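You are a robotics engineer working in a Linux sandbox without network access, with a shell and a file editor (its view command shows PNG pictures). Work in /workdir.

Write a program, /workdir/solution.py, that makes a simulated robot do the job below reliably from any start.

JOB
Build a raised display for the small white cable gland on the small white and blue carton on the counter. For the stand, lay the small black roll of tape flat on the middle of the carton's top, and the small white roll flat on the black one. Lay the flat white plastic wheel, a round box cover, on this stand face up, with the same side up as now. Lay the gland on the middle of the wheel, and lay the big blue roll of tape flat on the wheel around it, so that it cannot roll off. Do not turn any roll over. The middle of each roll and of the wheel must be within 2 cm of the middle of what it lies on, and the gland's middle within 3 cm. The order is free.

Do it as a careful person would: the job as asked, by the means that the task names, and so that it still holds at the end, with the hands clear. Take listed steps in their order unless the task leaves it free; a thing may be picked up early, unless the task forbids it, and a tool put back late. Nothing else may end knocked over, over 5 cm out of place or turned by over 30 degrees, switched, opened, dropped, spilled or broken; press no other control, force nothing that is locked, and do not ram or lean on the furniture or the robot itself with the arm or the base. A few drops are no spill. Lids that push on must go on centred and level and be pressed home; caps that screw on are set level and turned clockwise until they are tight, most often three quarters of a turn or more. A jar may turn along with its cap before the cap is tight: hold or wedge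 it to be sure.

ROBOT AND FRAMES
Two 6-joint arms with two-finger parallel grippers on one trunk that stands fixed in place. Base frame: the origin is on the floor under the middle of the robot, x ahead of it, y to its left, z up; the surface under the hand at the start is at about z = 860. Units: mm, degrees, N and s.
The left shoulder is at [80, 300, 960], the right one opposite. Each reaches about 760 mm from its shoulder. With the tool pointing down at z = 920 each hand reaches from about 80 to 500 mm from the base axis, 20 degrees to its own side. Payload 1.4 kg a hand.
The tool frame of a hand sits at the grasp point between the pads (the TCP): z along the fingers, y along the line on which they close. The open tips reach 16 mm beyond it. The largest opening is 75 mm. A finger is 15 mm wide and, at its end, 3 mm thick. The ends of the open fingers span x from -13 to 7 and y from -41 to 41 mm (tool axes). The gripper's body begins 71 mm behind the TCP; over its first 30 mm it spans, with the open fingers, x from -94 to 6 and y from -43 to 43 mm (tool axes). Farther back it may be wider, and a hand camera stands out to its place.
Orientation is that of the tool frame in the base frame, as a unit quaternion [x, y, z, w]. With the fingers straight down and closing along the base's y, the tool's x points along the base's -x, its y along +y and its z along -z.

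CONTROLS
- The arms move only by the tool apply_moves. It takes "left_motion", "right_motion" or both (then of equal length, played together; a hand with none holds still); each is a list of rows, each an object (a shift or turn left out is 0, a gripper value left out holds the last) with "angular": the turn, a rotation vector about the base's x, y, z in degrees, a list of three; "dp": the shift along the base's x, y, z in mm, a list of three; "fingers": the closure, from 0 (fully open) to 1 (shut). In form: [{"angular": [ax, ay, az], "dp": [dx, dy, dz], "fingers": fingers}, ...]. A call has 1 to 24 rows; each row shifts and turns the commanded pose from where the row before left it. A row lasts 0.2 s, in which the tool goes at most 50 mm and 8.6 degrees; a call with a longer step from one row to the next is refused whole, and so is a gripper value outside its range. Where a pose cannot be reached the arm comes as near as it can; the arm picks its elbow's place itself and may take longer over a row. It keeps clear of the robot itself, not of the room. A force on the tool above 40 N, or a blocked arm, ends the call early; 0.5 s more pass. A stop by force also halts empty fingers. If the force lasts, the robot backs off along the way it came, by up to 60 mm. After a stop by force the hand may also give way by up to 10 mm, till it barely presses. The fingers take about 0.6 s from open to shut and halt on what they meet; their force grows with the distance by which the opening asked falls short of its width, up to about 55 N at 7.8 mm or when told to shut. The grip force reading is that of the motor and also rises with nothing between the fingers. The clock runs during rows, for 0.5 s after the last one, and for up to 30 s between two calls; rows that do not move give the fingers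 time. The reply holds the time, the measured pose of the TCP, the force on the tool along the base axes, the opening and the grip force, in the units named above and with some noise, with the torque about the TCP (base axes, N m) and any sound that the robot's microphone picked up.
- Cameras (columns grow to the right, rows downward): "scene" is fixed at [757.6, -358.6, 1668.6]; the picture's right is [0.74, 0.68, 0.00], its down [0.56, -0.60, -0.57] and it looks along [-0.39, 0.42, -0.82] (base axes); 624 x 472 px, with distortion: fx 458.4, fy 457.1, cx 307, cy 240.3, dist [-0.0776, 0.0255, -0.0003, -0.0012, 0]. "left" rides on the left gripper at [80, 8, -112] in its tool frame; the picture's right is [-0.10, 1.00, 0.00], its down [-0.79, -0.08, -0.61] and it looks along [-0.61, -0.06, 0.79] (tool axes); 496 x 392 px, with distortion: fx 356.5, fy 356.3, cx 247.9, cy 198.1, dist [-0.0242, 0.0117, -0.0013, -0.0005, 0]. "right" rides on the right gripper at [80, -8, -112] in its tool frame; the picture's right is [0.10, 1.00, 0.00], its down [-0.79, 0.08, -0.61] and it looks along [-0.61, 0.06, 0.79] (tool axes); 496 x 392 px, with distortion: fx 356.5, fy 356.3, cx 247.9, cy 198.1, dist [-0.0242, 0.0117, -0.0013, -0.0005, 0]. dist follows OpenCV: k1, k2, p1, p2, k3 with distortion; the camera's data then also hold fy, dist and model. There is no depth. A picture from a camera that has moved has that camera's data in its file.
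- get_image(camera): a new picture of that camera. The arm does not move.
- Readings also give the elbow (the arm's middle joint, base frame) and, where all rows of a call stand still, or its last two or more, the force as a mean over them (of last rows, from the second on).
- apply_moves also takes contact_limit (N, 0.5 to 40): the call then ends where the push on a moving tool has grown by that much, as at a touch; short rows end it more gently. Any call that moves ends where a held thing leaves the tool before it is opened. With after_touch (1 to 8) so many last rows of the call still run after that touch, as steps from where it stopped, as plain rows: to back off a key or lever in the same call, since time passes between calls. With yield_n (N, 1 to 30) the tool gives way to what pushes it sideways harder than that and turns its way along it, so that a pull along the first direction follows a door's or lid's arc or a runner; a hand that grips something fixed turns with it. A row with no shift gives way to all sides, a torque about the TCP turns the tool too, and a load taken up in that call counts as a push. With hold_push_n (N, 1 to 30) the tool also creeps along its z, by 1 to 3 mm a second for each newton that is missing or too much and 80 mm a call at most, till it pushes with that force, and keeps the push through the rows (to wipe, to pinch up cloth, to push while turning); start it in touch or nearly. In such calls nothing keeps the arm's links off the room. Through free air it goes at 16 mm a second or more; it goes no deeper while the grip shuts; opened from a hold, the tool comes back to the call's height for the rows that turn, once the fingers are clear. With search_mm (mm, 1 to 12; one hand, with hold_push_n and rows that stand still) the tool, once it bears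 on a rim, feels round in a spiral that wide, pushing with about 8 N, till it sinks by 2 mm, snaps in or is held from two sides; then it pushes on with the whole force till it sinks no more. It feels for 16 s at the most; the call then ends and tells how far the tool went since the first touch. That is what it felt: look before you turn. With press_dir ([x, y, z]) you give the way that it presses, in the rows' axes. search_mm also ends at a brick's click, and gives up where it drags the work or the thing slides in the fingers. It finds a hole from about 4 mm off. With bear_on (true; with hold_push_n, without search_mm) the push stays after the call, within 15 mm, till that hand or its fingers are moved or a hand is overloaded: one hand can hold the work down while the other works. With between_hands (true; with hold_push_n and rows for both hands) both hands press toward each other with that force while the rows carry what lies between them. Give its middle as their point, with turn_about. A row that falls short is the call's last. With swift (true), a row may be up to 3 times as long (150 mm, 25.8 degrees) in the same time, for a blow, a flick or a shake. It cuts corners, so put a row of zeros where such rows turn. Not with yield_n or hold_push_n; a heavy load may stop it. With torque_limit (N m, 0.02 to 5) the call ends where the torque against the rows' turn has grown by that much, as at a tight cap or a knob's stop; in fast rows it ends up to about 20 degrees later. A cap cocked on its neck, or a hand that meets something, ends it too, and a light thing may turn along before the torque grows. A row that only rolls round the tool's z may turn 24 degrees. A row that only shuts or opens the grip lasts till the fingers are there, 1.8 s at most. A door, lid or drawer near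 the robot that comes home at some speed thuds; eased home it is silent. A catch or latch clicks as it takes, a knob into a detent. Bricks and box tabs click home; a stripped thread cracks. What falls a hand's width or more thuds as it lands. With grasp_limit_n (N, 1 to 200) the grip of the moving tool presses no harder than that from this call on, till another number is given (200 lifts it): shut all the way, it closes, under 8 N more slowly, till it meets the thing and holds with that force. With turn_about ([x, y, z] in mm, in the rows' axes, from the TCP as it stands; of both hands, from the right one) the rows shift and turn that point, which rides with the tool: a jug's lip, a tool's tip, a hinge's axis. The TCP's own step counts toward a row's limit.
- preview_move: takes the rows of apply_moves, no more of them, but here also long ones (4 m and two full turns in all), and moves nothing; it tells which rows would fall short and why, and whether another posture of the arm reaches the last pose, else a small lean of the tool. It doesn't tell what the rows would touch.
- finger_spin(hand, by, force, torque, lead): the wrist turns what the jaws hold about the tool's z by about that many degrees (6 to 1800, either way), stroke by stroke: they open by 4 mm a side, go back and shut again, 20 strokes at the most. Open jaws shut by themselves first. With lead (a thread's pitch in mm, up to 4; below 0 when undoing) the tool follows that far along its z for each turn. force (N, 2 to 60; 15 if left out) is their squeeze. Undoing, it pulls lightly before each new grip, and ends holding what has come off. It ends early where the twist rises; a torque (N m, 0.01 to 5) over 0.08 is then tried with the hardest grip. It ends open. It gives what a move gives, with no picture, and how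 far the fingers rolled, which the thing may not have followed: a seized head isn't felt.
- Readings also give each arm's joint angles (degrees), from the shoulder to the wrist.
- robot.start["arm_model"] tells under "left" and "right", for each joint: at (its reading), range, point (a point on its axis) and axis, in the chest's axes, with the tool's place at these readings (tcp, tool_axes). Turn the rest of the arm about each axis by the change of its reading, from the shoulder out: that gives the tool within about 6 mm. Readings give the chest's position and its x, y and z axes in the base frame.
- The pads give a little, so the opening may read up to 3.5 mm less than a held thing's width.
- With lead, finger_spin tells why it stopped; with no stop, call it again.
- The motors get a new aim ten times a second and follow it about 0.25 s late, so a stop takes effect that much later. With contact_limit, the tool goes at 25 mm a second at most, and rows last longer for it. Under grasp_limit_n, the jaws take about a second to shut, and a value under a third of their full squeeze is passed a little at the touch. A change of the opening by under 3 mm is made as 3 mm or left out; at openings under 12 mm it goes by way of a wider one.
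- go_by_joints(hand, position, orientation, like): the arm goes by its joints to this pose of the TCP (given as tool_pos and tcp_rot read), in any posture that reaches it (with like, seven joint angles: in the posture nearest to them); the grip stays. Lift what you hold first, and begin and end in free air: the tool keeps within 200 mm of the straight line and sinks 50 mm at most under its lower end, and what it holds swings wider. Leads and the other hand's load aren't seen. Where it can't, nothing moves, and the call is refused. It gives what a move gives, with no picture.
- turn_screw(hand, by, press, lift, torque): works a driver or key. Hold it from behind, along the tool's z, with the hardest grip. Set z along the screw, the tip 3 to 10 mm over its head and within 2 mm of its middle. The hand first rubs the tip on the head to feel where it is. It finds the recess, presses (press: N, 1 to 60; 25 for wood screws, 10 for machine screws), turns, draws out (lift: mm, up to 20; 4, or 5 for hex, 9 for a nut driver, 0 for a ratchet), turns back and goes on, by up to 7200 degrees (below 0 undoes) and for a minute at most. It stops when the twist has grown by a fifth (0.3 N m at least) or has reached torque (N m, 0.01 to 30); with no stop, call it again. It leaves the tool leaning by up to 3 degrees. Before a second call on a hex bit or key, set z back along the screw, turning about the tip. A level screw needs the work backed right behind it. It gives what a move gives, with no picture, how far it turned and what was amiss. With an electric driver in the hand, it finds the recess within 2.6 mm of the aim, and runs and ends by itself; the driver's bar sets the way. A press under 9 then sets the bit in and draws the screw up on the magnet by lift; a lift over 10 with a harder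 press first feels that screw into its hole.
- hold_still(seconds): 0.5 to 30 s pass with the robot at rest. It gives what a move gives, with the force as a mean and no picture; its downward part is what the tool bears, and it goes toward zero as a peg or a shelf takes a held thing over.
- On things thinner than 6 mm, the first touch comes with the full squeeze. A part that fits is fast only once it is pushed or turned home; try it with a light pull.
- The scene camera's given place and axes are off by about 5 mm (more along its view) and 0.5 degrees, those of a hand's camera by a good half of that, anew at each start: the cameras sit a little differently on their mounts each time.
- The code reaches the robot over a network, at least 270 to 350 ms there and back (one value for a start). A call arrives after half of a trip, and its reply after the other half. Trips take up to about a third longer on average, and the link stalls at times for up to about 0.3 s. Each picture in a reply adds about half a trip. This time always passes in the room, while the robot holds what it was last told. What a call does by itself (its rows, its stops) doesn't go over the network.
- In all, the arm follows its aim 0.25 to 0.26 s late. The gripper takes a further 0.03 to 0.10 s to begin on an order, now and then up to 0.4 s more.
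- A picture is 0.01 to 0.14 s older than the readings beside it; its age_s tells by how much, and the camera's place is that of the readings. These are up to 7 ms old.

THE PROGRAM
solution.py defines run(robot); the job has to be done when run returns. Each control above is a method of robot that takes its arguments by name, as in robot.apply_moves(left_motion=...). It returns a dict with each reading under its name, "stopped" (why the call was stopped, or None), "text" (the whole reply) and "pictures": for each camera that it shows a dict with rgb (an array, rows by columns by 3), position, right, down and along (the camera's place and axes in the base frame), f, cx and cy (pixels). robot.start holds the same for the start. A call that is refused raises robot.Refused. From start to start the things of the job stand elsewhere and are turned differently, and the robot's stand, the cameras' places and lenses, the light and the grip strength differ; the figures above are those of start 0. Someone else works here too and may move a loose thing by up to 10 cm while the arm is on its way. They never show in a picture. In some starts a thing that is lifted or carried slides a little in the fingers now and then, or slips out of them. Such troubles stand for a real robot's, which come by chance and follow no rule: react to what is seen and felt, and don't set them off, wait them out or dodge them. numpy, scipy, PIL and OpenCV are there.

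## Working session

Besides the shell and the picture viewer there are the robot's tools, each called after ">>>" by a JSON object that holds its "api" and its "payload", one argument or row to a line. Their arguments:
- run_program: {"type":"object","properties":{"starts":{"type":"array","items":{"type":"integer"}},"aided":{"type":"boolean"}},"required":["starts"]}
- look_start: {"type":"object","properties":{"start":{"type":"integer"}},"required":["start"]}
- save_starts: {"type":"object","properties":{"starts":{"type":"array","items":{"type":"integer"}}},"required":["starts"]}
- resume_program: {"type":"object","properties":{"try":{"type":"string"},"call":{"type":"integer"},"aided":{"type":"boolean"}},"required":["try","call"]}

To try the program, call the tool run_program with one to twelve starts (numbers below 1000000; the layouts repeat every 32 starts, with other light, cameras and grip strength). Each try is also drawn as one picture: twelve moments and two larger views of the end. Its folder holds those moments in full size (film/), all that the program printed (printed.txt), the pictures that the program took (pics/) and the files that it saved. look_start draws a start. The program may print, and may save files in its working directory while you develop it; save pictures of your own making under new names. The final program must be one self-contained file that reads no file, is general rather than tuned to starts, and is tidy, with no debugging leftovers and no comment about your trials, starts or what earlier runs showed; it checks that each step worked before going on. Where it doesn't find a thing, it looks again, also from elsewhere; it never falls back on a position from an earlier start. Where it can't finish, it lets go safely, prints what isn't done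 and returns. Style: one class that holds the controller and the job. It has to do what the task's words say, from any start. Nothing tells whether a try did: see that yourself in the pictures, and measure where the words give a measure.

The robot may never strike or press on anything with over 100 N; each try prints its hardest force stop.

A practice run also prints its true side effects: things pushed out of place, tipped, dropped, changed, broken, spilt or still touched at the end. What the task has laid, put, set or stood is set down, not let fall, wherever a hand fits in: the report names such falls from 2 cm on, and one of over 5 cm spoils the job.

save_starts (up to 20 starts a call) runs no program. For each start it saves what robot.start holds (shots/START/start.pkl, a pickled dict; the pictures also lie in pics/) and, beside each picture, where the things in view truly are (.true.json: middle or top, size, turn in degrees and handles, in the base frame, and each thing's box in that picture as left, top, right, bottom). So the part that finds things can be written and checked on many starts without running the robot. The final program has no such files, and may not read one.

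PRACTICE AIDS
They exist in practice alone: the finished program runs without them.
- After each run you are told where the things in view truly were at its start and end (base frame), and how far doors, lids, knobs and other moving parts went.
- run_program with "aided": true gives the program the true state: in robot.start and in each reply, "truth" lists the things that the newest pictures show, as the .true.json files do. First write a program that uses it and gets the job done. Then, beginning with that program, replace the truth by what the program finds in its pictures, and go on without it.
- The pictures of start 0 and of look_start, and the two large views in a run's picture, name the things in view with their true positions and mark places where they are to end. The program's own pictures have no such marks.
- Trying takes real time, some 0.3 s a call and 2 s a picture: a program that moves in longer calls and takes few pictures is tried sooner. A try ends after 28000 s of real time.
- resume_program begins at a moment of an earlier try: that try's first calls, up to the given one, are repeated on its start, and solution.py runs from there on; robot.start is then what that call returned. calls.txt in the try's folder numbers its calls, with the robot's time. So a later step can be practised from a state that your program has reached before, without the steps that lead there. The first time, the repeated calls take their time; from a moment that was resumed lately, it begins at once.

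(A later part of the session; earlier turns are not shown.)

```bash
cd /workdir; ls; ls dev runs; wc -l dev/*.py
```

```text
dev
pics
runs
shots
solution.py
start0
viz
dev:
a_geo.py
b_see.py
brief.sh
c_act.py
core.py
crops.py
crown.py
d_job.py
dbgfit.py
e1.py
e2.py
e3.py
e4.py
e5.py
e6.py
ed.py
fing.py
kin0.py
l1.py
l2.py
l3.py
l4.py
l5.py
l6.py
lib0.py
mk.sh
mont.py
ov.py
pinch.py
proj0.py
replay.py
showpics.py
summ.py
t1.py
t2.py
t3.py
t4.py
tip.py
tip2.py
tip3.py
tip4.py
vis0.py
z_dbg.py

runs:
003_start0
004_start10
004_start2
005_start2
006_start2
007_start2
008_start2
009_start2
010_start2
011_start2
012_start0
012_start2
012_start3
013_start19
013_start2
013_start26
013_start3
014_start1
014_start10
014_start11
014_start12
014_start4
014_start5
014_start6
014_start7
014_start8
014_start9
   404 dev/a_geo.py
   311 dev/b_see.py
   332 dev/c_act.py
  1339 dev/core.py
    17 dev/crops.py
    13 dev/crown.py
   292 dev/d_job.py
    20 dev/dbgfit.py
    15 dev/e1.py
    20 dev/e2.py
    32 dev/e3.py
    28 dev/e4.py
    53 dev/e5.py
    22 dev/e6.py
     9 dev/ed.py
    24 dev/fing.py
    20 dev/kin0.py
    10 dev/l1.py
    31 dev/l2.py
    14 dev/l3.py
    38 dev/l4.py
    35 dev/l5.py
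    18 dev/l6.py
   113 dev/lib0.py
    10 dev/mont.py
    35 dev/ov.py
    17 dev/pinch.py
    17 dev/proj0.py
    26 dev/replay.py
     9 dev/showpics.py
     9 dev/summ.py
    27 dev/t1.py
    17 dev/t2.py
    28 dev/t3.py
    21 dev/t4.py
    32 dev/tip.py
    12 dev/tip2.py
    48 dev/tip3.py
    13 dev/tip4.py
    71 dev/vis0.py
    85 dev/z_dbg.py
  3687 total
```

```bash
cd /workdir; cat dev/a_geo.py
```

```text
"""Builds a raised display on the carton: black roll, white roll, wheel, blue roll and cable gland.

The things are found by fitting their known shapes to the edges in the pictures. One Kalman filter holds their
poses together with the errors of the cameras and of the arms, so every picture also calibrates the robot.
Units are mm, degrees and N; poses are 4 x 4 matrices in the base frame.
"""
from itertools import product
from types import SimpleNamespace as Record

import cv2
import numpy as np
from numpy.linalg import inv, norm
from scipy.spatial.transform import Rotation

COUNTER = 860.0
UP = np.array([0.0, 0.0, 1.0])
SIDE = {'left': 1, 'right': -1}

CARTON, BLACK, WHITE, WHEEL = 'carton', 'black roll', 'white roll', 'wheel'
BLUE, GLAND, EDGE = 'blue roll', 'gland', "counter's edge"
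BASE_OF = {BLACK: CARTON, WHITE: BLACK, WHEEL: WHITE, BLUE: WHEEL, GLAND: WHEEL}
SEARCH_ORDER = (EDGE, BLUE, BLACK, CARTON, WHITE, WHEEL, GLAND)
LONG = (CARTON, GLAND)
SHAPE = {
    CARTON: Record(radius=65.0, half=30.0, colour='pale', box=np.array([55.0, 35.0, 30.0]), band=19.0),
    BLACK: Record(radius=31.0, half=9.5, colour='dark', bevel=0.0, bore=17.0, core=20.0),
    WHITE: Record(radius=31.0, half=9.5, colour='pale', bevel=0.0, bore=17.0, core=20.0),
    WHEEL: Record(radius=58.0, half=3.5, colour='pale', bevel=2.0, bore=0.0, core=0.0),
    BLUE: Record(radius=56.0, half=12.5, colour='blue', bevel=0.0, bore=38.0, core=41.0),
    GLAND: Record(radius=30.0, half=9.0, colour='pale', bore=3.5),
    EDGE: Record(radius=0.0, half=0.0, colour='pale'),
}
# The gland's cylinders along its own x: radius, from, to.
GLAND_PARTS = ((7.8, -30.0, -16.5), (8.2, -13.0, 15.0), (9.9, 15.0, 30.0))
# The corners of a finger's inner and outer outline in the tool frame, with y counted from the pad.
FINGER_OUTLINES = np.array([[(-40.6, 0.0, -35.9), (-16.7, 0.0, 1.6), (-4.3, 0.0, 15.2)],
                            [(10.7, 15.9, -43.6), (9.1, 5.95, -15.3), (7.4, 1.7, 16.2)]])
GOOD_FIT, CLEAR_FIT = 0.42, 0.75

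# How each thing is held: the opening on the way to it, the squeeze, the openings that tell that it is held,
# how much wider the fingers go to release it and how far it may lean as it is set down.
OPEN = 75.0
GRIP = {
    BLACK: Record(opening=OPEN, force=30.0, held=(52.0, 66.0), release=OPEN, lean=12),
    WHITE: Record(opening=OPEN, force=30.0, held=(52.0, 66.0), release=OPEN, lean=12),
    WHEEL: Record(opening=56.0, force=25.0, held=(2.5, 16.0), release=32.0, lean=0),
    BLUE: Record(opening=46.0, force=40.0, held=(12.0, 32.0), release=20.0, lean=3),
    GLAND: Record(opening=40.0, force=25.0, held=(10.0, 23.0), release=12.0, lean=18),
}
HOVER = 35.0
DETOUR = 9.0
LEAD_LIMITS = (-12, -12, -10, -3, -3, -3), (12, 12, 20, 3, 3, 3)
WHEEL_INSET, WHEEL_BITE = 21.0, 19.0
PARK = np.array([-45.0, -5.0, 100.0, 65.0, 90.0, 0.0])

# The hand's shape for clearance checks: points on a finger (y counted from the pad) and balls (x, y, z, radius).
FINGER_POINTS = np.array([(x, y, z) for x, thick, z in (
    (6, 2.5, 16), (-5, 2.5, 15.5), (7, 4, 9), (-16, 4, 2), (7, 6, 0), (8, 7.5, -8), (8, 10, -15), (8, 13, -22),
    (8, 16, -30), (8, 20, -39), (8, 24, -48), (8, 24, -62), (-25, 8, -12), (-50, 20, -45)) for y in (0, thick)])
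HAND_BALLS = np.array([(x, y, z, 0.0) for x, y, z in product((6, -44, -94), (-43, 0, 43), (-71, -101))]
                      + [(-44, 0, -125, 34), (20, 0, -122, 7), (50, 5, -118, 7), (82, 8, -114, 14)])
TRUNK = ('box', np.array([[1, 0, 0, -60], [0, 1, 0, 0], [0, 0, 1, -840], [0, 0, 0, 1.0]]), (130.0, 420.0, 30.0))

JOINT_LOW = np.array([-140, -80, 24, -86, 8, -114])
JOINT_HIGH = np.array([160, 110, 168, 86, 172, 114])
UPPER_ARM, FOREARM, WRIST, ELBOW_BEND = 264.0, 252.25, 74.0, 13.76
WRIST_TO_TCP = np.array([44.0, 0.0, 166.3])

# Spread of each arm's errors: joint zeros, tool shift, sag, base shift, link lengths, base tilt, camera mount
# and the play that changes as the arm moves.
PLAY = np.array([1.2, 1.2, 1.2, 0.25, 0.25, 0.25])
ARM_SPREAD = np.r_[[2.0] * 6, [3.0] * 3, 0.1, 0.15, 0.5, 6.0, 4.0, 3.0, 2.0, 2.0, 0.5, 0.5, [3.0] * 3, [0.3] * 3, PLAY]
SCENE_SPREAD = np.array([7.0, 7.0, 9.0, 0.6, 0.6, 0.6])

# The plan view of the counter in which things are searched.
CELL = 2.0
PLAN_X, PLAN_Y = np.meshgrid(np.arange(230.0, 900.0, CELL), np.arange(-560.0, 560.0, CELL))


def turn(x=0.0, y=0.0, z=0.0):
    return cv2.Rodrigues(np.radians([x, y, z]))[0]


def frame(position, axes=np.eye(3)):
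    pose = np.eye(4)
    pose[:3, :3], pose[:3, 3] = axes, position
    return pose


def nudge(pose, step):
    """Shifts a pose by step[:3] and turns it about its own origin by step[3:]."""
    return frame(pose[:3, 3] + step[:3], turn(*step[3:]) @ pose[:3, :3])


def shifted(pose, shift):
    return frame(pose[:3, 3] + shift, pose[:3, :3])


def apart(pose, origin):
    """The step that nudges origin into pose."""
    twist = cv2.Rodrigues(pose[:3, :3] @ origin[:3, :3].T)[0].ravel()
    return np.r_[pose[:3, 3] - origin[:3, 3], np.degrees(twist)]


def carry(pose, points):
    return points @ pose[:3, :3].T + pose[:3, 3]


def bearing(vector):
    return np.degrees(np.arctan2(vector[1], vector[0]))


def towards(heading):
    return turn(z=heading)[:, 0]


def attitude(heading, pitch, roll=0.0):
    """Tool axes for fingers that point along heading and pitch degrees below the level."""
    return turn(z=heading) @ turn(y=90.0 + pitch) @ turn(z=roll)


def shoulder(arm):
    return np.array([60.0, 300.0 * SIDE[arm], 960.0])


def links(arm, joints):
    """The shoulder, the elbow, the wrist's two joints and the tool pose at these joint angles."""
    swing = turn(z=-SIDE[arm] * joints[0])
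    root = shoulder(arm) + 20.0 * swing[:, 0]
    elbow = root + UPPER_ARM * swing @ turn(y=joints[1])[:, 2]
    knuckle = elbow + FOREARM * swing @ turn(y=joints[1] + joints[2] - ELBOW_BEND)[:, 2]
    axes = swing @ turn(y=joints[1] + joints[2] + joints[3])
    wrist = knuckle + WRIST * axes[:, 2]
    axes = axes @ turn(x=-SIDE[arm] * (joints[4] - 90.0)) @ turn(z=-SIDE[arm] * joints[5])
    return root, elbow, knuckle, wrist, frame(wrist + axes @ WRIST_TO_TCP, axes)


def joints_for(arm, pose):
    """Joint angles for a tool pose; the elbow is straight where the pose is too far."""
    wrist = pose[:3, 3] - pose[:3, :3] @ WRIST_TO_TCP - shoulder(arm)
    swing = bearing(wrist)
    axes = turn(z=-swing) @ pose[:3, :3]
    dip = (np.degrees(np.arctan2(axes[0, 2], axes[2, 2])) + 45.0) % 360.0 - 45.0
    yaw, roll = -np.degrees(np.arcsin(np.clip(axes[1, 2], -1, 1))), np.degrees(np.arctan2(axes[1, 0], axes[1, 1]))
    out = norm(wrist[:2]) - 20.0 - WRIST * np.sin(np.radians(dip))
    high = wrist[2] - WRIST * np.cos(np.radians(dip))
    bend = np.arccos(np.clip((out ** 2 + high ** 2 - UPPER_ARM ** 2 - FOREARM ** 2) / (2 * UPPER_ARM * FOREARM), -1, 1))
    lean = np.degrees(np.arctan2(out, high) - np.arctan2(FOREARM * np.sin(bend), UPPER_ARM + FOREARM * np.cos(bend)))
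    elbow = np.degrees(bend) + ELBOW_BEND
    return np.array([-SIDE[arm] * swing, lean, elbow, dip - lean - elbow, 90.0 - SIDE[arm] * yaw, -SIDE[arm] * roll])


def joint_room(joints):
    return min((joints - JOINT_LOW).min(), (JOINT_HIGH - joints).min())


def true_pose(arm, reading, error):
    """Where the tool really is when it is read at this pose, given the arm's errors."""
    joints = joints_for(arm, reading)
    *points, tool = links(arm, joints)
    root, elbow, knuckle = (norm((point - shoulder(arm))[:2]) / 100.0 for point in points[:3])
    hand = norm((carry(tool, np.array([-40.0, 0.0, -100.0])) - shoulder(arm))[:2]) / 100.0
    forearm_load = 0.5 * (knuckle - elbow)
    load = np.array([1.4 * (hand - root) + 2.0 * (elbow - root) + forearm_load,
                     1.4 * (hand - elbow) + forearm_load, 0.8 * (hand - knuckle)])
    root, elbow, knuckle, _, pose = links(arm, joints + error[:6] + np.r_[0.0, error[9:12] * load, 0.0, 0.0])
    pose = shifted(pose, pose[:3, :3] @ error[6:9] + error[12:15] + reading[:3, 3] - tool[:3, 3]
                   + error[15] * (elbow - root) / UPPER_ARM + error[16] * (knuckle - elbow) / FOREARM)
    tilt = turn(error[17], error[18])
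    return nudge(frame(shoulder(arm) - tilt @ shoulder(arm), tilt) @ pose, error[25:31])


def distance(points, solids):
    """Signed distance from each point to the nearest solid; a solid is (kind, inverse pose, size)."""
    nearest = np.full(points.shape[:-1], 1e3)
    for kind, into, size in solids:
        x, y, z = np.moveaxis(carry(into, points), -1, 0)
        if kind == 'box':
            beyond = [abs(x) - size[0], abs(y) - size[1], abs(z) - size[2]]
        elif kind == 'tube':
            radial = np.hypot(x, y)
            beyond = [np.maximum(radial - size[0], size[1] - radial if size[1] else -1e3), abs(z) - size[2]]
        else:
            out = abs(y) - size / 2
            beyond = [np.maximum(-out, out - np.maximum(5.5 - 0.2 * z, 3.5 - 0.42 * z)),
                      np.maximum(x - 8.0, 0.8 * (0.75 * z - 16.0 - x)), abs(z + 27.5) - 43.5]
        beyond = np.array(beyond)
        nearest = np.minimum(nearest, norm(np.maximum(beyond, 0), axis=0) + np.minimum(beyond.max(0), 0))
    return nearest


def solid_of(name, pose, filled=False):
    shape = SHAPE[name]
    if name == CARTON:
        return 'box', inv(pose), shape.box
    if name == EDGE:
        return 'box', inv(pose @ frame([400.0, 0.0, -400.0])), (400.0, 2000.0, 400.0)
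    if name == GLAND:
        return 'tube', inv(pose @ frame([0, 0, 0], turn(y=90.0))), (shape.half, 0.0, shape.radius)
    return 'tube', inv(pose), (shape.radius, 0.0 if filled else shape.bore, shape.half)


def rod(start, end, radius):
    axis = (end - start) / norm(end - start)
    axes = turn(z=bearing(axis)) @ turn(y=np.degrees(np.arccos(axis[2])))
    return 'tube', inv(frame((start + end) / 2, axes)), (radius, 0.0, norm(end - start) / 2 + radius / 2)


def circle(radius, height, count):
    angle = np.arange(count) * 2 * np.pi / count
    return np.c_[radius * np.cos(angle), radius * np.sin(angle), np.full(count, height)]


def line_curve(start, end, spacing, weight=1.0):
    start, end = np.array(start, float), np.array(end, float)
    count = int(np.clip(norm(end - start) / spacing, 2, 60))
    return np.linspace(start, end, count + 2)[1:-1], np.tile((end - start) / norm(end - start), (count, 1)), weight


def rim_curve(radius, height, eye, spacing, part='all', weight=1.0):
    """A circle round z, or the part of it whose outside faces the eye ('near') or doesn't ('far')."""
    points = circle(radius, height, int(np.clip(2 * np.pi * radius / spacing, 12, 120)))
    near = points[:, :2] @ eye[:2] > radius ** 2
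    points = points[{'all': near | ~near, 'near': near, 'far': ~near}[part]]
    return points, np.cross(UP, points) / radius, weight


def flank_curves(radius, low, high, eye, spacing):
    """The two lines on which a cylinder round z turns away from the eye."""
    if norm(eye[:2]) < 1.05 * radius:
        return []
    spread = np.degrees(np.arccos(radius / norm(eye[:2])))
    feet = [radius * towards(bearing(eye) + side * spread) for side in (-1, 1)]
    sparse = spacing * norm(eye) / norm(eye[:2])
    return [line_curve(foot + low * UP, foot + high * UP, sparse) for foot in feet if high - low > 2 * sparse]


def outline(name, eye, spacing):
    """The curves (points, tangents, weight) that a thing shows to an eye, and points on its plain faces."""
    shape = SHAPE[name]
    if name == EDGE:
        return [line_curve([0, y, -2], [0, y + 200, -2], spacing) for y in range(-400, 400, 200)], \
            np.linspace([15.0, -400.0, 0.0], [15.0, 400.0, 0.0], 60)
    if name == CARTON:
        curves = []
        for axis, first, second in product(range(3), (-1, 1), (-1, 1)):
            side = np.roll([0, first, second], axis)
            if (side * eye > shape.box).any():
                middle, along = side * shape.box, np.eye(3)[axis] * shape.box
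                curves.append(line_curve(middle - along, middle + along, spacing, 0.3 if side[2] < 0 else 1.0))
        if abs(eye[1]) > shape.box[1]:
            y = np.sign(eye[1]) * shape.box[1]
            curves.append(line_curve([-shape.box[0], y, shape.band], [shape.box[0], y, shape.band], spacing))
        return curves, np.array([[x, y, 30.0] for x, y in product(range(-48, 49, 12), (-28, -20, 20, 28))])
    if name == GLAND:
        lying = turn(y=90.0)
        eye = eye @ lying
        curves = [curve for part in GLAND_PARTS for curve in flank_curves(*part, eye, spacing)]
        for radius, end in ((GLAND_PARTS[0][0], -shape.radius), (GLAND_PARTS[-1][0], shape.radius)):
            faced = eye[2] / end > 1
            curves.append(rim_curve(radius, end, eye, spacing, 'far' if faced else 'near'))
            if faced and abs(eye[2]) > 0.7 * norm(eye):
                curves.append(rim_curve(shape.bore if end < 0 else radius - 2.0, end, eye, spacing))
        faces = np.linspace([0.0, 0.0, -24.0], [0.0, 0.0, 24.0], 12) + shape.half * towards(bearing(eye))
        return [(points @ lying.T, along @ lying.T, weight) for points, along, weight in curves], faces @ lying.T
    curves = flank_curves(shape.radius, -shape.half, shape.half, eye, spacing) if shape.bore else []
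    faces = [rim_curve(shape.radius, 0.0, eye, 10.0, 'near')[0]] if shape.bore else [np.zeros((0, 3))]
    for end, bevel in ((-shape.half, 0.0), (shape.half, shape.bevel)):
        curves.append(rim_curve(shape.radius - bevel, end, eye, spacing, 'near', 0.5))
        if eye[2] / end > 1:
            steepness = abs(eye[2] - end) / norm(eye)
            curves.append(rim_curve(shape.radius, end - bevel / 2, eye, spacing, 'far'))
            if shape.bore and steepness > 0.12:
                curves += [rim_curve(inner, end, eye, spacing, weight=0.5) for inner in (shape.bore, shape.core)]
            if steepness > 0.35:
                faces += [circle(shape.core + part * (shape.radius - shape.core), end, 16) for part in (0.35, 0.7)]
    return curves, np.vstack(faces)


def project(view, points):
    """Pixels of points that are given in the camera's frame."""
    depth = np.maximum(points[..., 2], 1.0)
    x, y = np.clip(points[..., 0] / depth, -1.5, 1.5), np.clip(points[..., 1] / depth, -1.5, 1.5)
    k1, k2, p1, p2, k3 = view.dist
    r2 = x * x + y * y
    gain = 1 + r2 * (k1 + r2 * (k2 + r2 * k3))
    return np.stack([x * gain + 2 * p1 * x * y + p2 * (r2 + 2 * x * x),
                     y * gain + 2 * p2 * x * y + p1 * (r2 + 2 * y * y)], -1) * view.focal + view.centre


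def inside(view, pixels):
    return ((pixels > 2) & (pixels < view.size - 3)).all(-1)


def sample(image, pixels, method=cv2.INTER_LINEAR):
    grid = pixels.reshape(len(pixels), -1, 2).astype(np.float32)
    return cv2.remap(image, grid, None, method).reshape(pixels.shape[:-1] + image.shape[2:])


def edge_tensor(channels, valid):
    """Per pixel: the edge energy in units of the noise, and its parts along the doubled angle of the edge's normal."""
    dx, dy = (cv2.Sobel(channels, -1, *order) for order in ((1, 0), (0, 1)))
    noise = np.median((dx * dx + dy * dy)[valid], axis=0) + 1e-6
    xx, xy, yy = ((part / noise).sum(-1) for part in (dx * dx, dx * dy, dy * dy))
    return np.dstack([xx + yy, xx - yy, 2 * xy]).astype(np.float32)


def edge_field(tensor, knee=20.0):
    """The edges' direction with their strength saturated at one."""
    return tensor[..., 1:] / (tensor[..., :1] + knee)


def doubled(normals):
    return np.stack([normals[..., 0] ** 2 - normals[..., 1] ** 2, 2 * normals[..., 0] * normals[..., 1]], -1)


def make_view(camera, picture):
    rgb = cv2.GaussianBlur(picture['rgb'].astype(np.float32), (0, 0), 0.7) + 4.0
    light = rgb.mean(-1)
    tint = np.log(rgb[..., 2] / np.sqrt(rgb[..., 0] * rgb[..., 1]))
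    lit = light > np.percentile(light, 55)
    usual = np.percentile(light, 75)
    tint = cv2.GaussianBlur(tint - np.median(tint[lit]), (0, 0), 0.6)
    channels = np.dstack([np.sqrt(light), tint * np.minimum(light / usual, 1.0)]).astype(np.float32)
    blue, dark = tint > 0.45, light < 0.48 * usual
    colours = {'blue': blue, 'dark': dark & ~blue, 'pale': (light > 0.36 * usual) & (abs(tint) < 0.3)}
    tensor = edge_tensor(channels, lit)
    axes = Rotation.from_matrix(np.transpose([picture['right'], picture['down'], picture['along']])).as_matrix()
    return Record(camera=camera, given=frame(picture['position'], axes), size=np.array(light.shape[::-1]),
                  focal=np.array([picture['f'], picture.get('fy', picture['f'])]), dist=picture.get('dist', [0] * 5),
                  centre=np.array([picture['cx'], picture['cy']]), channels=channels, tensor=tensor,
                  field=edge_field(tensor), colours={name: mask.astype(np.float32) for name, mask in colours.items()})


def curve_pixels(view, model, pose):
    """The model's pixels, the normals there and how a nudge of the pose moves the pixels."""
    points = carry(pose, model.points)
    pixels = project(view, points)
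    by_shift = np.stack([project(view, points + 0.1 * axis) - pixels for axis in np.eye(3)], -1) / 0.1
    by_turn = np.radians(np.cross((points - pose[:3, 3])[:, None], by_shift))
    along = np.einsum('nij,nj->ni', by_shift, model.tangents @ pose[:3, :3].T)
    normals = along[:, ::-1] * [-1, 1] / (norm(along, axis=1, keepdims=True) + 1e-9)
    return pixels, normals, np.concatenate([by_shift, by_turn], -1)


def nearest_edges(view, pixels, normals, span):
    """For each pixel the way along its normal to a near and strong edge, and how clear that edge is."""
    ways = np.arange(-span - 0.5, span + 0.6, 0.5)
    tensor = sample(view.tensor, pixels[:, None] + ways[:, None] * normals[:, None], cv2.INTER_CUBIC)
    aligned = (tensor[..., 1:] * doubled(normals)[:, None]).sum(-1)
    strength = np.sqrt(np.maximum(tensor[..., 0] + aligned, 0))
    clear = np.clip(aligned / (abs(tensor[..., 0]) + 12.0), 0, 1)[:, 1:-1]
    before, at, after = strength[:, :-2], strength[:, 1:-1], strength[:, 2:]
    clear = clear * ((at > before) & (at >= after))
    best = np.arange(len(pixels)), (clear * at ** 0.3 * np.exp(-0.5 * (ways[1:-1] / span) ** 2)).argmax(1)
    bend = np.minimum(before[best] - 2 * at[best] + after[best], -1e-6)
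    return ways[1:-1][best[1]] + np.clip(0.25 * (before[best] - after[best]) / bend, -0.5, 0.5), clear[best]


def likely_steps(view, model, pose, cover):
    """Tries a grid of steps within the pose's uncertainty; gives the best few and the grid's pitch in pixels."""
    pixels, normals, motion = curve_pixels(view, model, pose)
    root = np.linalg.cholesky(cover)
    _, sizes, modes = np.linalg.svd(np.einsum('ni,nij->nj', normals, motion) @ root, full_matrices=False)
    sizes = sizes / np.sqrt(len(pixels))
    pitch = 1.2
    while np.prod(2 * np.floor(3.3 * sizes / pitch) + 1) > 12000:
        pitch *= 1.1
    axes = [np.arange(-(3.3 * size // pitch), 3.3 * size // pitch + 1) * pitch / max(size, 1e-6) for size in sizes]
    grid = np.stack(np.meshgrid(*axes), -1).reshape(-1, 6)
    grid = grid[norm(grid, axis=1) < 3.8]
    steps = grid @ modes @ root.T
    some = slice(None, None, len(pixels) // 100 + 1)
    field = cv2.GaussianBlur(view.field, (0, 0), 0.6 * pitch)
    found = sample(field, pixels[some] + np.einsum('nij,kj->kni', motion[some], steps, optimize=True))
    scores = (found * doubled(normals[some])).sum(-1) @ model.weights[some] * np.exp(-0.01 * (grid ** 2).sum(1))
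    best = [norm(grid, axis=1).argmin()]
    while len(best) < 5 and np.isfinite(scores.max()):
        best.append(scores.argmax())
        scores[norm((grid - grid[best[-1]]) * sizes, axis=1) < 2.1 * pitch] = -np.inf
    return steps[best], pitch


def align(view, model, pose, step, mean, cover, spans):
    """Refines the step that lays the model on the picture's edges; gives it, its information and the edges' support."""
    blur = np.hypot(0.35, 0.25 * view.focal[0] / max(norm(pose[:3, 3]), 80.0))
    members = np.eye(model.curves.max() + 1)[model.curves]
    prior = np.diag(np.r_[np.zeros(6), np.full(members.shape[1], blur ** -2)])
    prior[:6, :6] = inv(cover)
    for span in spans:
        pixels, normals, motion = curve_pixels(view, model, nudge(pose, step))
        ways, clear = nearest_edges(view, pixels, normals, span + blur)
        rows = np.c_[np.einsum('ni,nij->nj', normals, motion), members]
        change, spread = np.zeros(len(prior)), max(0.35 * span, blur, 0.7)
        for _ in range(4):
            trust = clear * model.weights / (spread ** 2 * (1 + ((ways - rows @ change) / (1.5 * spread)) ** 2) ** 2)
            information = rows.T @ (rows * trust[:, None])
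            change = np.linalg.solve(information + prior, rows.T @ (trust * ways) + prior[:, :6] @ (mean - step))
        step = step + change[:6]
    agree = clear * np.exp(-((ways - rows[:, :6] @ change[:6]) / (1.0 + 1.5 * blur)) ** 2)
    coupling = information[:6, 6:]
    information = information[:6, :6] - coupling @ np.linalg.solve((information + prior)[6:, 6:], coupling.T)
    return step, information, agree @ model.weights / model.weights.sum()
```

```bash
cd /workdir; cat dev/b_see.py
```

```text
class DisplayBuilder:
    def __init__(self, robot):
        self.robot = robot
        self.reading, self.gap, self.command = {}, {}, {}
        self.slot = {'scene': np.arange(6)}
        for name, size in [(arm, len(ARM_SPREAD)) for arm in SIDE] + [(name, 6) for name in SEARCH_ORDER]:
            self.slot[name] = sum(map(len, self.slot.values())) + np.arange(size)
        spread = np.r_[SCENE_SPREAD, ARM_SPREAD, ARM_SPREAD, np.ones(6 * len(SEARCH_ORDER))]
        self.state, self.cover = np.zeros(len(spread)), np.diag(spread ** 2)
        self.things, self.obstacles, self.mounted, self.handled = {}, [], set(), set()
        self.calibrated = False
        self.take_readings(robot.start)
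        self.command = dict(self.reading)

    # ---------------------------------------------------------------- what is believed

    def take_readings(self, reply):
        for arm in SIDE:
            pose = frame(reply[arm + '_tool_pos'], Rotation.from_quat(reply[arm + '_tcp_rot']).as_matrix())
            moved = norm(apart(pose, self.reading.get(arm, pose)) * [1, 1, 1, 3, 3, 3])
            self.reading[arm], self.gap[arm] = pose, reply[arm + '_finger_gap']
            if moved > 1.0:
                play, kept = self.slot[arm][-6:], 0.97 * np.exp(-moved / 250.0)
                self.state[play] *= kept
                self.cover[play] *= kept
                self.cover[:, play] *= kept
                self.cover[play, play] += (1 - kept ** 2) * PLAY ** 2

    def hand(self, arm, state=None):
        return true_pose(arm, self.reading[arm], (self.state if state is None else state)[self.slot[arm]])

    def camera(self, view, state=None):
        error = (self.state if state is None else state)[self.slot[view.camera]]
        if view.camera == 'scene':
            return view.given @ nudge(np.eye(4), error)
        return self.hand(view.camera, state) @ nudge(inv(self.reading[view.camera]) @ view.given, error[19:25])

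    def pose(self, name, state=None):
        """The pose of a thing, or that of a hand where an arm is named."""
        if name in SIDE:
            return self.hand(name, state)
        thing = self.things[name]
        pose = nudge(thing.pose, (self.state if state is None else state)[self.slot[name]])
        return self.hand(thing.holder, state) @ pose if thing.holder else pose

    def middle(self, name):
        return self.pose(name)[:3, 3]

    def top(self, name):
        return self.middle(name)[2] + SHAPE[name].half

    def believe(self, name, pose, spread, holder=None):
        """Starts afresh on a thing's pose, which is given in the holder's tool frame if it is held."""
        slot = self.slot[name]
        self.things[name] = Record(pose=pose, holder=holder, sure=True)
        self.state[slot], self.cover[slot], self.cover[:, slot] = 0.0, 0.0, 0.0
        self.cover[slot, slot] = np.square(spread)

    def believe_lying(self, name, middle, heading, floor, spread):
        spin = {CARTON: spread, GLAND: 2.5 * spread, EDGE: 1.0}.get(name, 0.0)
        pose = frame([middle[0], middle[1], floor + SHAPE[name].half], turn(z=heading if spin else 0.0))
        self.believe(name, pose, [spread, 0.01 if name == EDGE else spread, 0.3, 0.1, 0.1, spin])

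    def solids(self, *but):
        return [solid_of(name, self.pose(name)) for name in self.things if name not in but]

    def room_for(self, name, points):
        """How much room a thing would have beside others at these points, which lie just above a level surface."""
        floor, least = points[..., 2].min(), {CARTON: 35.0, GLAND: SHAPE[GLAND].half}.get(name, SHAPE[name].radius)
        lying = [other for other in self.things if other != name and not self.things[other].holder]
        beside = [solid_of(other, self.pose(other), filled=name != GLAND) for other in lying
                  if 0 < self.top(other) - floor < 2 * SHAPE[other].half]
        below = [solid_of(other, self.pose(other), filled=True) for other in lying if -6 < self.top(other) - floor < 0]
        return np.where(distance(points, below) < 9.0, distance(points, beside) - least, -1e3)

    def screens(self, view, name):
        """All that can stand between a camera and a thing."""
        solids = self.solids(name, EDGE)
        for arm in SIDE:
            tool = self.hand(arm)
            solids += [('fingers', inv(tool), self.gap[arm]), ('box', inv(tool @ frame([-44, 0, -86])), (52, 62, 24))]
            if arm != view.camera:
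                chain = [*links(arm, joints_for(arm, tool))[:4], carry(tool, np.array([-44.0, 0.0, -110.0]))]
                solids += [rod(start, end, 42.0) for start, end in zip(chain, chain[1:])]
                solids.append(rod(chain[-1], carry(tool, np.array([85.0, 8.0 * SIDE[arm], -115.0])), 12.0))
        return solids

    # ---------------------------------------------------------------- seeing

    def visible(self, view, name, points):
        camera = self.camera(view)
        seen = inside(view, project(view, carry(inv(camera), points)))
        if name not in SIDE and seen.any():
            rays = camera[:3, 3] - points[seen]
            lengths = norm(rays, axis=1)[:, None]
            ways = np.minimum(np.geomspace(3.0, 700.0, 56), lengths - 30.0)
            along = points[seen][:, None] + (ways / lengths)[..., None] * rays[:, None]
            seen[seen] = (distance(along, self.screens(view, name)) > np.minimum(0.04 * ways - 1.0, 4.0)).all(1)
        return seen

    def model(self, view, name):
        """The edge and face points of a thing that this view should show, or None if they are too few."""
        pose = self.pose(name)
        eye = carry(inv(pose), self.camera(view)[:3, 3])
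        spacing = 2.5 * norm(eye) / view.focal[0]
        if name in SIDE:
            corners = np.vstack([(FINGER_OUTLINES + [0, self.gap[name] / 2, 0]) * [1, side, 1] for side in (-1, 1)])
            curves = [line_curve(*line[first:first + 2], spacing) for line in corners for first in (0, 1)]
            faces = np.zeros((0, 3))
        else:
            curves, faces = outline(name, eye, spacing)
        points, tangents = (np.vstack([curve[part] for curve in curves]) for part in (0, 1))
        index = np.repeat(np.arange(len(curves)), [len(curve[0]) for curve in curves])
        weights = np.array([curve[2] for curve in curves])[index]
        seen, plain = np.split(self.visible(view, name, carry(pose, np.vstack([points, faces]))), [len(points)])
        plain &= distance(carry(pose, faces), self.solids(name, EDGE)) > 2.0
        share = weights[seen].sum() / weights.sum()
        if seen.sum() < 14 or share < 0.2:
            return None
        return Record(points=points[seen], tangents=tangents[seen], weights=weights[seen], curves=index[seen],
                      faces=faces[plain], share=share)

    def relative(self, view, name):
        """A thing's pose in the camera's frame and how it changes with the state."""
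        def seen(state):
            return inv(self.camera(view, state)) @ self.pose(name, state)

        pose, slope = seen(self.state), np.zeros((6, len(self.state)))
        for part in {view.camera, name, name in self.things and self.things[name].holder or name}:
            for index in self.slot[part]:
                state = self.state.copy()
                state[index] += 0.1
                slope[:, index] = apart(seen(state), pose) / 0.1
        return pose, slope

    def fit(self, view, name):
        """Fits a thing to a view near its believed pose; gives the score and the updated belief, or None if hidden."""
        start, step, spans = self.state, None, (2.0, 1.5, 1.5)
        try:
            for _ in range(2):
                model = self.model(view, name)
                if model is None:
                    return None
                pose, slope = self.relative(view, name)
                jitter = np.hypot(0.3, 0.3 * norm(pose[:3, 3]) / view.focal[0])
                cover = slope @ self.cover @ slope.T + np.diag([jitter ** 2] * 3 + [0.1 ** 2] * 3)
                mean = slope @ (start - self.state)
                steps, pitch = likely_steps(view, model, pose, cover) if step is None else ([np.zeros(6)], 1.0)
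                tries = [align(view, model, pose, step, mean, cover, (2 * pitch, 1.3 * pitch, *spans)) for step in steps]
                surprises = [(step - mean) @ np.linalg.solve(cover, step - mean) for step, _, _ in tries]
                best = np.argmax([found[2] - 0.004 * surprise for found, surprise in zip(tries, surprises)])
                step, information, support = tries[best]
                gain = self.cover @ slope.T
                self.state = start + gain @ np.linalg.solve(cover, step - mean)
            colour = 1.0
            if len(model.faces) > 3:
                pixels = project(view, carry(nudge(pose, step), model.faces))
                colour = min(1.0, 1.25 * sample(view.colours[SHAPE[name].colour], pixels).mean())
            shrink = gain @ np.linalg.solve(np.eye(6) + information @ cover, information) @ gain.T
            score = support * colour - 0.01 * max(surprises[best] - 20.0, 0.0)
            return Record(score=score, share=model.share, state=self.state, cover=self.cover - (shrink + shrink.T) / 2)
        finally:
            self.state = start

    def plan_view(self, view, image, height):
        """An image as seen from above on the level plane at this height, and the cells that it covers."""
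        points = np.dstack([PLAN_X, PLAN_Y, np.full(PLAN_X.shape, height)])
        pixels = project(view, carry(inv(self.camera(view)), points))
        covered = cv2.erode(inside(view, pixels).astype(np.uint8), np.ones((3, 3))) > 0
        return sample(image, pixels), covered

    def candidates(self, view, name, floor):
        """Places and headings at which the thing's outline from above matches best, near its last place if any."""
        shape = SHAPE[name]
        height = floor + shape.half * (1 if name == GLAND else 2)
        channels, covered = self.plan_view(view, view.channels, height)
        if covered.sum() < 500:
            return []
        field = edge_field(edge_tensor(channels, covered)) * covered[..., None]
        field = cv2.GaussianBlur(field, (0, 0), 0.7)
        colour = self.plan_view(view, view.colours[shape.colour], height)[0]
        curves, faces = outline(name, np.array([0.1, 0.0, 3000.0]), 3.0)
        points, tangents = (np.vstack([curve[part] for curve in curves]) for part in (0, 1))
        reach = int((abs(points[:, :2]).max() + 20.0) / CELL)

        def spread_over(image, places, values):
            kernel = np.zeros((2 * reach + 1, 2 * reach + 1), np.float32)
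            cells = np.round(places[:, :2] / CELL).astype(int) + reach
            np.add.at(kernel, (cells[:, 1], cells[:, 0]), values / len(places))
            return cv2.filter2D(image, -1, kernel, borderType=cv2.BORDER_CONSTANT)

        headings = {CARTON: range(0, 180, 5), GLAND: range(0, 180, 10), EDGE: np.arange(-6, 6.1, 0.75)}.get(name, [0])
        scores = []
        for heading in headings:
            axes = turn(z=heading).T
            normals = -doubled(tangents @ axes)
            edges = sum(spread_over(field[..., part], points @ axes, normals[:, part]) for part in (0, 1))
            scores.append(edges * spread_over(colour, faces @ axes, 1.0) ** 2)
            if name == GLAND:
                around = [faces + [0, 17, 0], faces - [0, 17, 0], circle(3, 0, 6) + [44, 0, 0], circle(3, 0, 6) - [44, 0, 0]]
                whiteness = [spread_over(channels[..., 1], patch @ axes, 1.0) for patch in [faces] + around]
                scores[-1] *= np.clip((whiteness[0] - np.max(whiteness[1:], axis=0) - 0.02) / 0.03, 0, 1)
        best, score = np.argmax(scores, axis=0), np.max(scores, axis=0)
        if name == EDGE:
            score *= (abs(PLAN_Y) < CELL) & (PLAN_X > 260) & (PLAN_X < 560)
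        else:
            cells = np.dstack([PLAN_X, PLAN_Y, np.full(PLAN_X.shape, floor + 3.0)])[::2, ::2]
            free = self.room_for(name, cells) > -6.0
            score *= cv2.resize(free.astype(np.uint8), score.shape[::-1], interpolation=cv2.INTER_NEAREST)
        if name in self.things:
            score *= np.hypot(PLAN_X - self.middle(name)[0], PLAN_Y - self.middle(name)[1]) < 130.0
        found = []
        while len(found) < 3 and score.max() > max([0.06] + [0.55 * f[0] for f in found]):
            cell = np.unravel_index(score.argmax(), score.shape)
            found.append((score[cell], (PLAN_X[cell], PLAN_Y[cell]), headings[best[cell]]))
            score[np.hypot(PLAN_X - PLAN_X[cell], PLAN_Y - PLAN_Y[cell]) < 14] = 0
        return [(place, heading, floor) for _, place, heading in found]

    def adopt(self, view, name, places, least):
        """Tries a thing at other places and keeps the best of them if it scores at least that much."""
        kept = self.things.get(name), self.state, self.cover
        best, merit = None, 0.0
        for (place, heading, floor), flip in product(places, (0, 180) if name == GLAND else (0,)):
            self.state, self.cover = kept[1].copy(), kept[2].copy()
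            self.believe_lying(name, place, heading + flip, floor, 3.0)
            fit = self.fit(view, name)
            if fit and fit.share > 0.4 and fit.score > least and fit.score * fit.share ** 0.3 > merit:
                best, merit = (self.things[name], fit.state, fit.cover), fit.score * fit.share ** 0.3
        self.things[name], self.state, self.cover = best or kept
        if self.things[name] is None:
            del self.things[name]
        return best is not None

    def find(self, view, name, least):
        """Searches a view for a thing: on the counter and, once it has been handled, on the stand too."""
        floors = {COUNTER}
        if name in self.handled:
            floors |= {round(self.top(base)) for base in BASE_OF.values() if base != name and base in self.things
                       and not self.things[base].holder and self.top(base) > COUNTER + 40}
        if not self.adopt(view, name, [place for floor in floors for place in self.candidates(view, name, floor)], least):
            return False
        if name == EDGE:
            self.cover[self.slot[EDGE][0], self.slot[EDGE][0]] += 12.0 ** 2
        return True

    def loose_fit(self, view, name):
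        """Fits a thing as if it had slid in the fingers or been nudged where it lies."""
        kept, slot = self.cover, self.slot[name]
        slide = [6.0, 0.5, 6.0, 3.0, 7.0, 3.0] if self.things[name].holder else [5.0, 5.0, 0, 0, 0, 5.0 * (name in LONG)]
        self.cover = kept.copy()
        self.cover[slot, slot] += np.square(slide)
        fit, self.cover = self.fit(view, name), kept
        return fit

    def follow(self, view, name):
        """Updates a thing's pose from a view. Tells whether it was seen, and notes if it should have been."""
        thing, fit = self.things[name], self.fit(view, name)
        if name == EDGE and self.camera(view)[0, 3] < self.middle(EDGE)[0] + 10.0:
            return False
        if name == GLAND and fit and not thing.holder and view.camera in SIDE:
            pose = self.pose(name)
            here = pose[:3, 3], bearing(pose[:, 0]), pose[2, 3] - SHAPE[name].half
            if self.adopt(view, name, [here], max(fit.score + 0.08, GOOD_FIT)):
                return True
        if fit and fit.score < CLEAR_FIT and name != EDGE:
            loose = self.loose_fit(view, name)
            fit = loose if loose and loose.score > max(fit.score, GOOD_FIT + 0.2 * (1 - fit.share)) + 0.1 else fit
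        if fit and fit.score > GOOD_FIT + 0.2 * (1 - fit.share):
            self.state, self.cover, thing.sure = fit.state, fit.cover, True
            return True
        if fit and fit.share > 0.5 and name != EDGE:
            thing.sure = False
        if not thing.sure and not thing.holder:
            return self.find(view, name, max(GOOD_FIT, fit.score if fit else 0.0) + 0.1)
        return False

    def look(self, camera):
        """Takes a picture and learns from it all that it shows. The view's `seen` names those things."""
        view = make_view(camera, self.robot.get_image(camera=camera)['pictures'][camera])
        if camera in SIDE and camera not in self.mounted and self.gap[camera] > OPEN - 3:
            fit = self.fit(view, camera)
            if fit and fit.score > 0.6:
                self.state, self.cover = fit.state, fit.cover
                self.mounted.add(camera)
        first = {name: self.fit(view, name) for name in self.things if name != EDGE}
        order = sorted(first, key=lambda name: -first[name].score * first[name].share ** 0.5 if first[name] else 0)
        view.seen = {name for name in order + [EDGE] if name in self.things and self.follow(view, name)}
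        for name in SEARCH_ORDER:
            if name not in self.things and (EDGE in self.things or name == EDGE):
                view.seen |= {name} if self.find(view, name, GOOD_FIT + (0.0 if name == GLAND else 0.1)) else set()
        return view

    def map_obstacles(self, view):
        """Takes the dark patches on the counter that no known thing explains for boxes to keep clear of."""
        dark, covered = self.plan_view(view, view.colours['dark'], COUNTER + 20.0)
        dark = (dark > 0.5) & covered & (PLAN_X > self.middle(EDGE)[0] + 15.0)
        for name in self.things.keys() - {EDGE}:
            shape = SHAPE[name]
            rims = np.vstack([circle(shape.radius + 8.0, end * shape.half, 16) for end in (-1, 1)])
            pixels = project(view, carry(inv(self.camera(view)) @ self.pose(name), rims))
            covering = cv2.fillConvexPoly(np.zeros(view.size[::-1], np.uint8), cv2.convexHull(pixels.astype(np.int32)), 1)
            dark &= self.plan_view(view, covering, COUNTER + 20.0)[0] == 0
        dark = cv2.morphologyEx(dark.astype(np.uint8), cv2.MORPH_CLOSE, np.ones((7, 7)))
        self.obstacles = []
        for contour in cv2.findContours(dark, cv2.RETR_EXTERNAL, cv2.CHAIN_APPROX_SIMPLE)[0]:
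            centre, size, angle = cv2.minAreaRect(contour)
            place = np.r_[np.array(centre) * CELL + [PLAN_X[0, 0], PLAN_Y[0, 0]], COUNTER]
            if cv2.contourArea(contour) * CELL ** 2 > 800 and self.visible(view, EDGE, place[None] + 20.0 * UP)[0]:
                half = np.array(size) * CELL / 2
                self.obstacles.append(('box', inv(frame(place, turn(z=angle))), (*half, np.clip(half.min(), 25.0, 70.0))))
```

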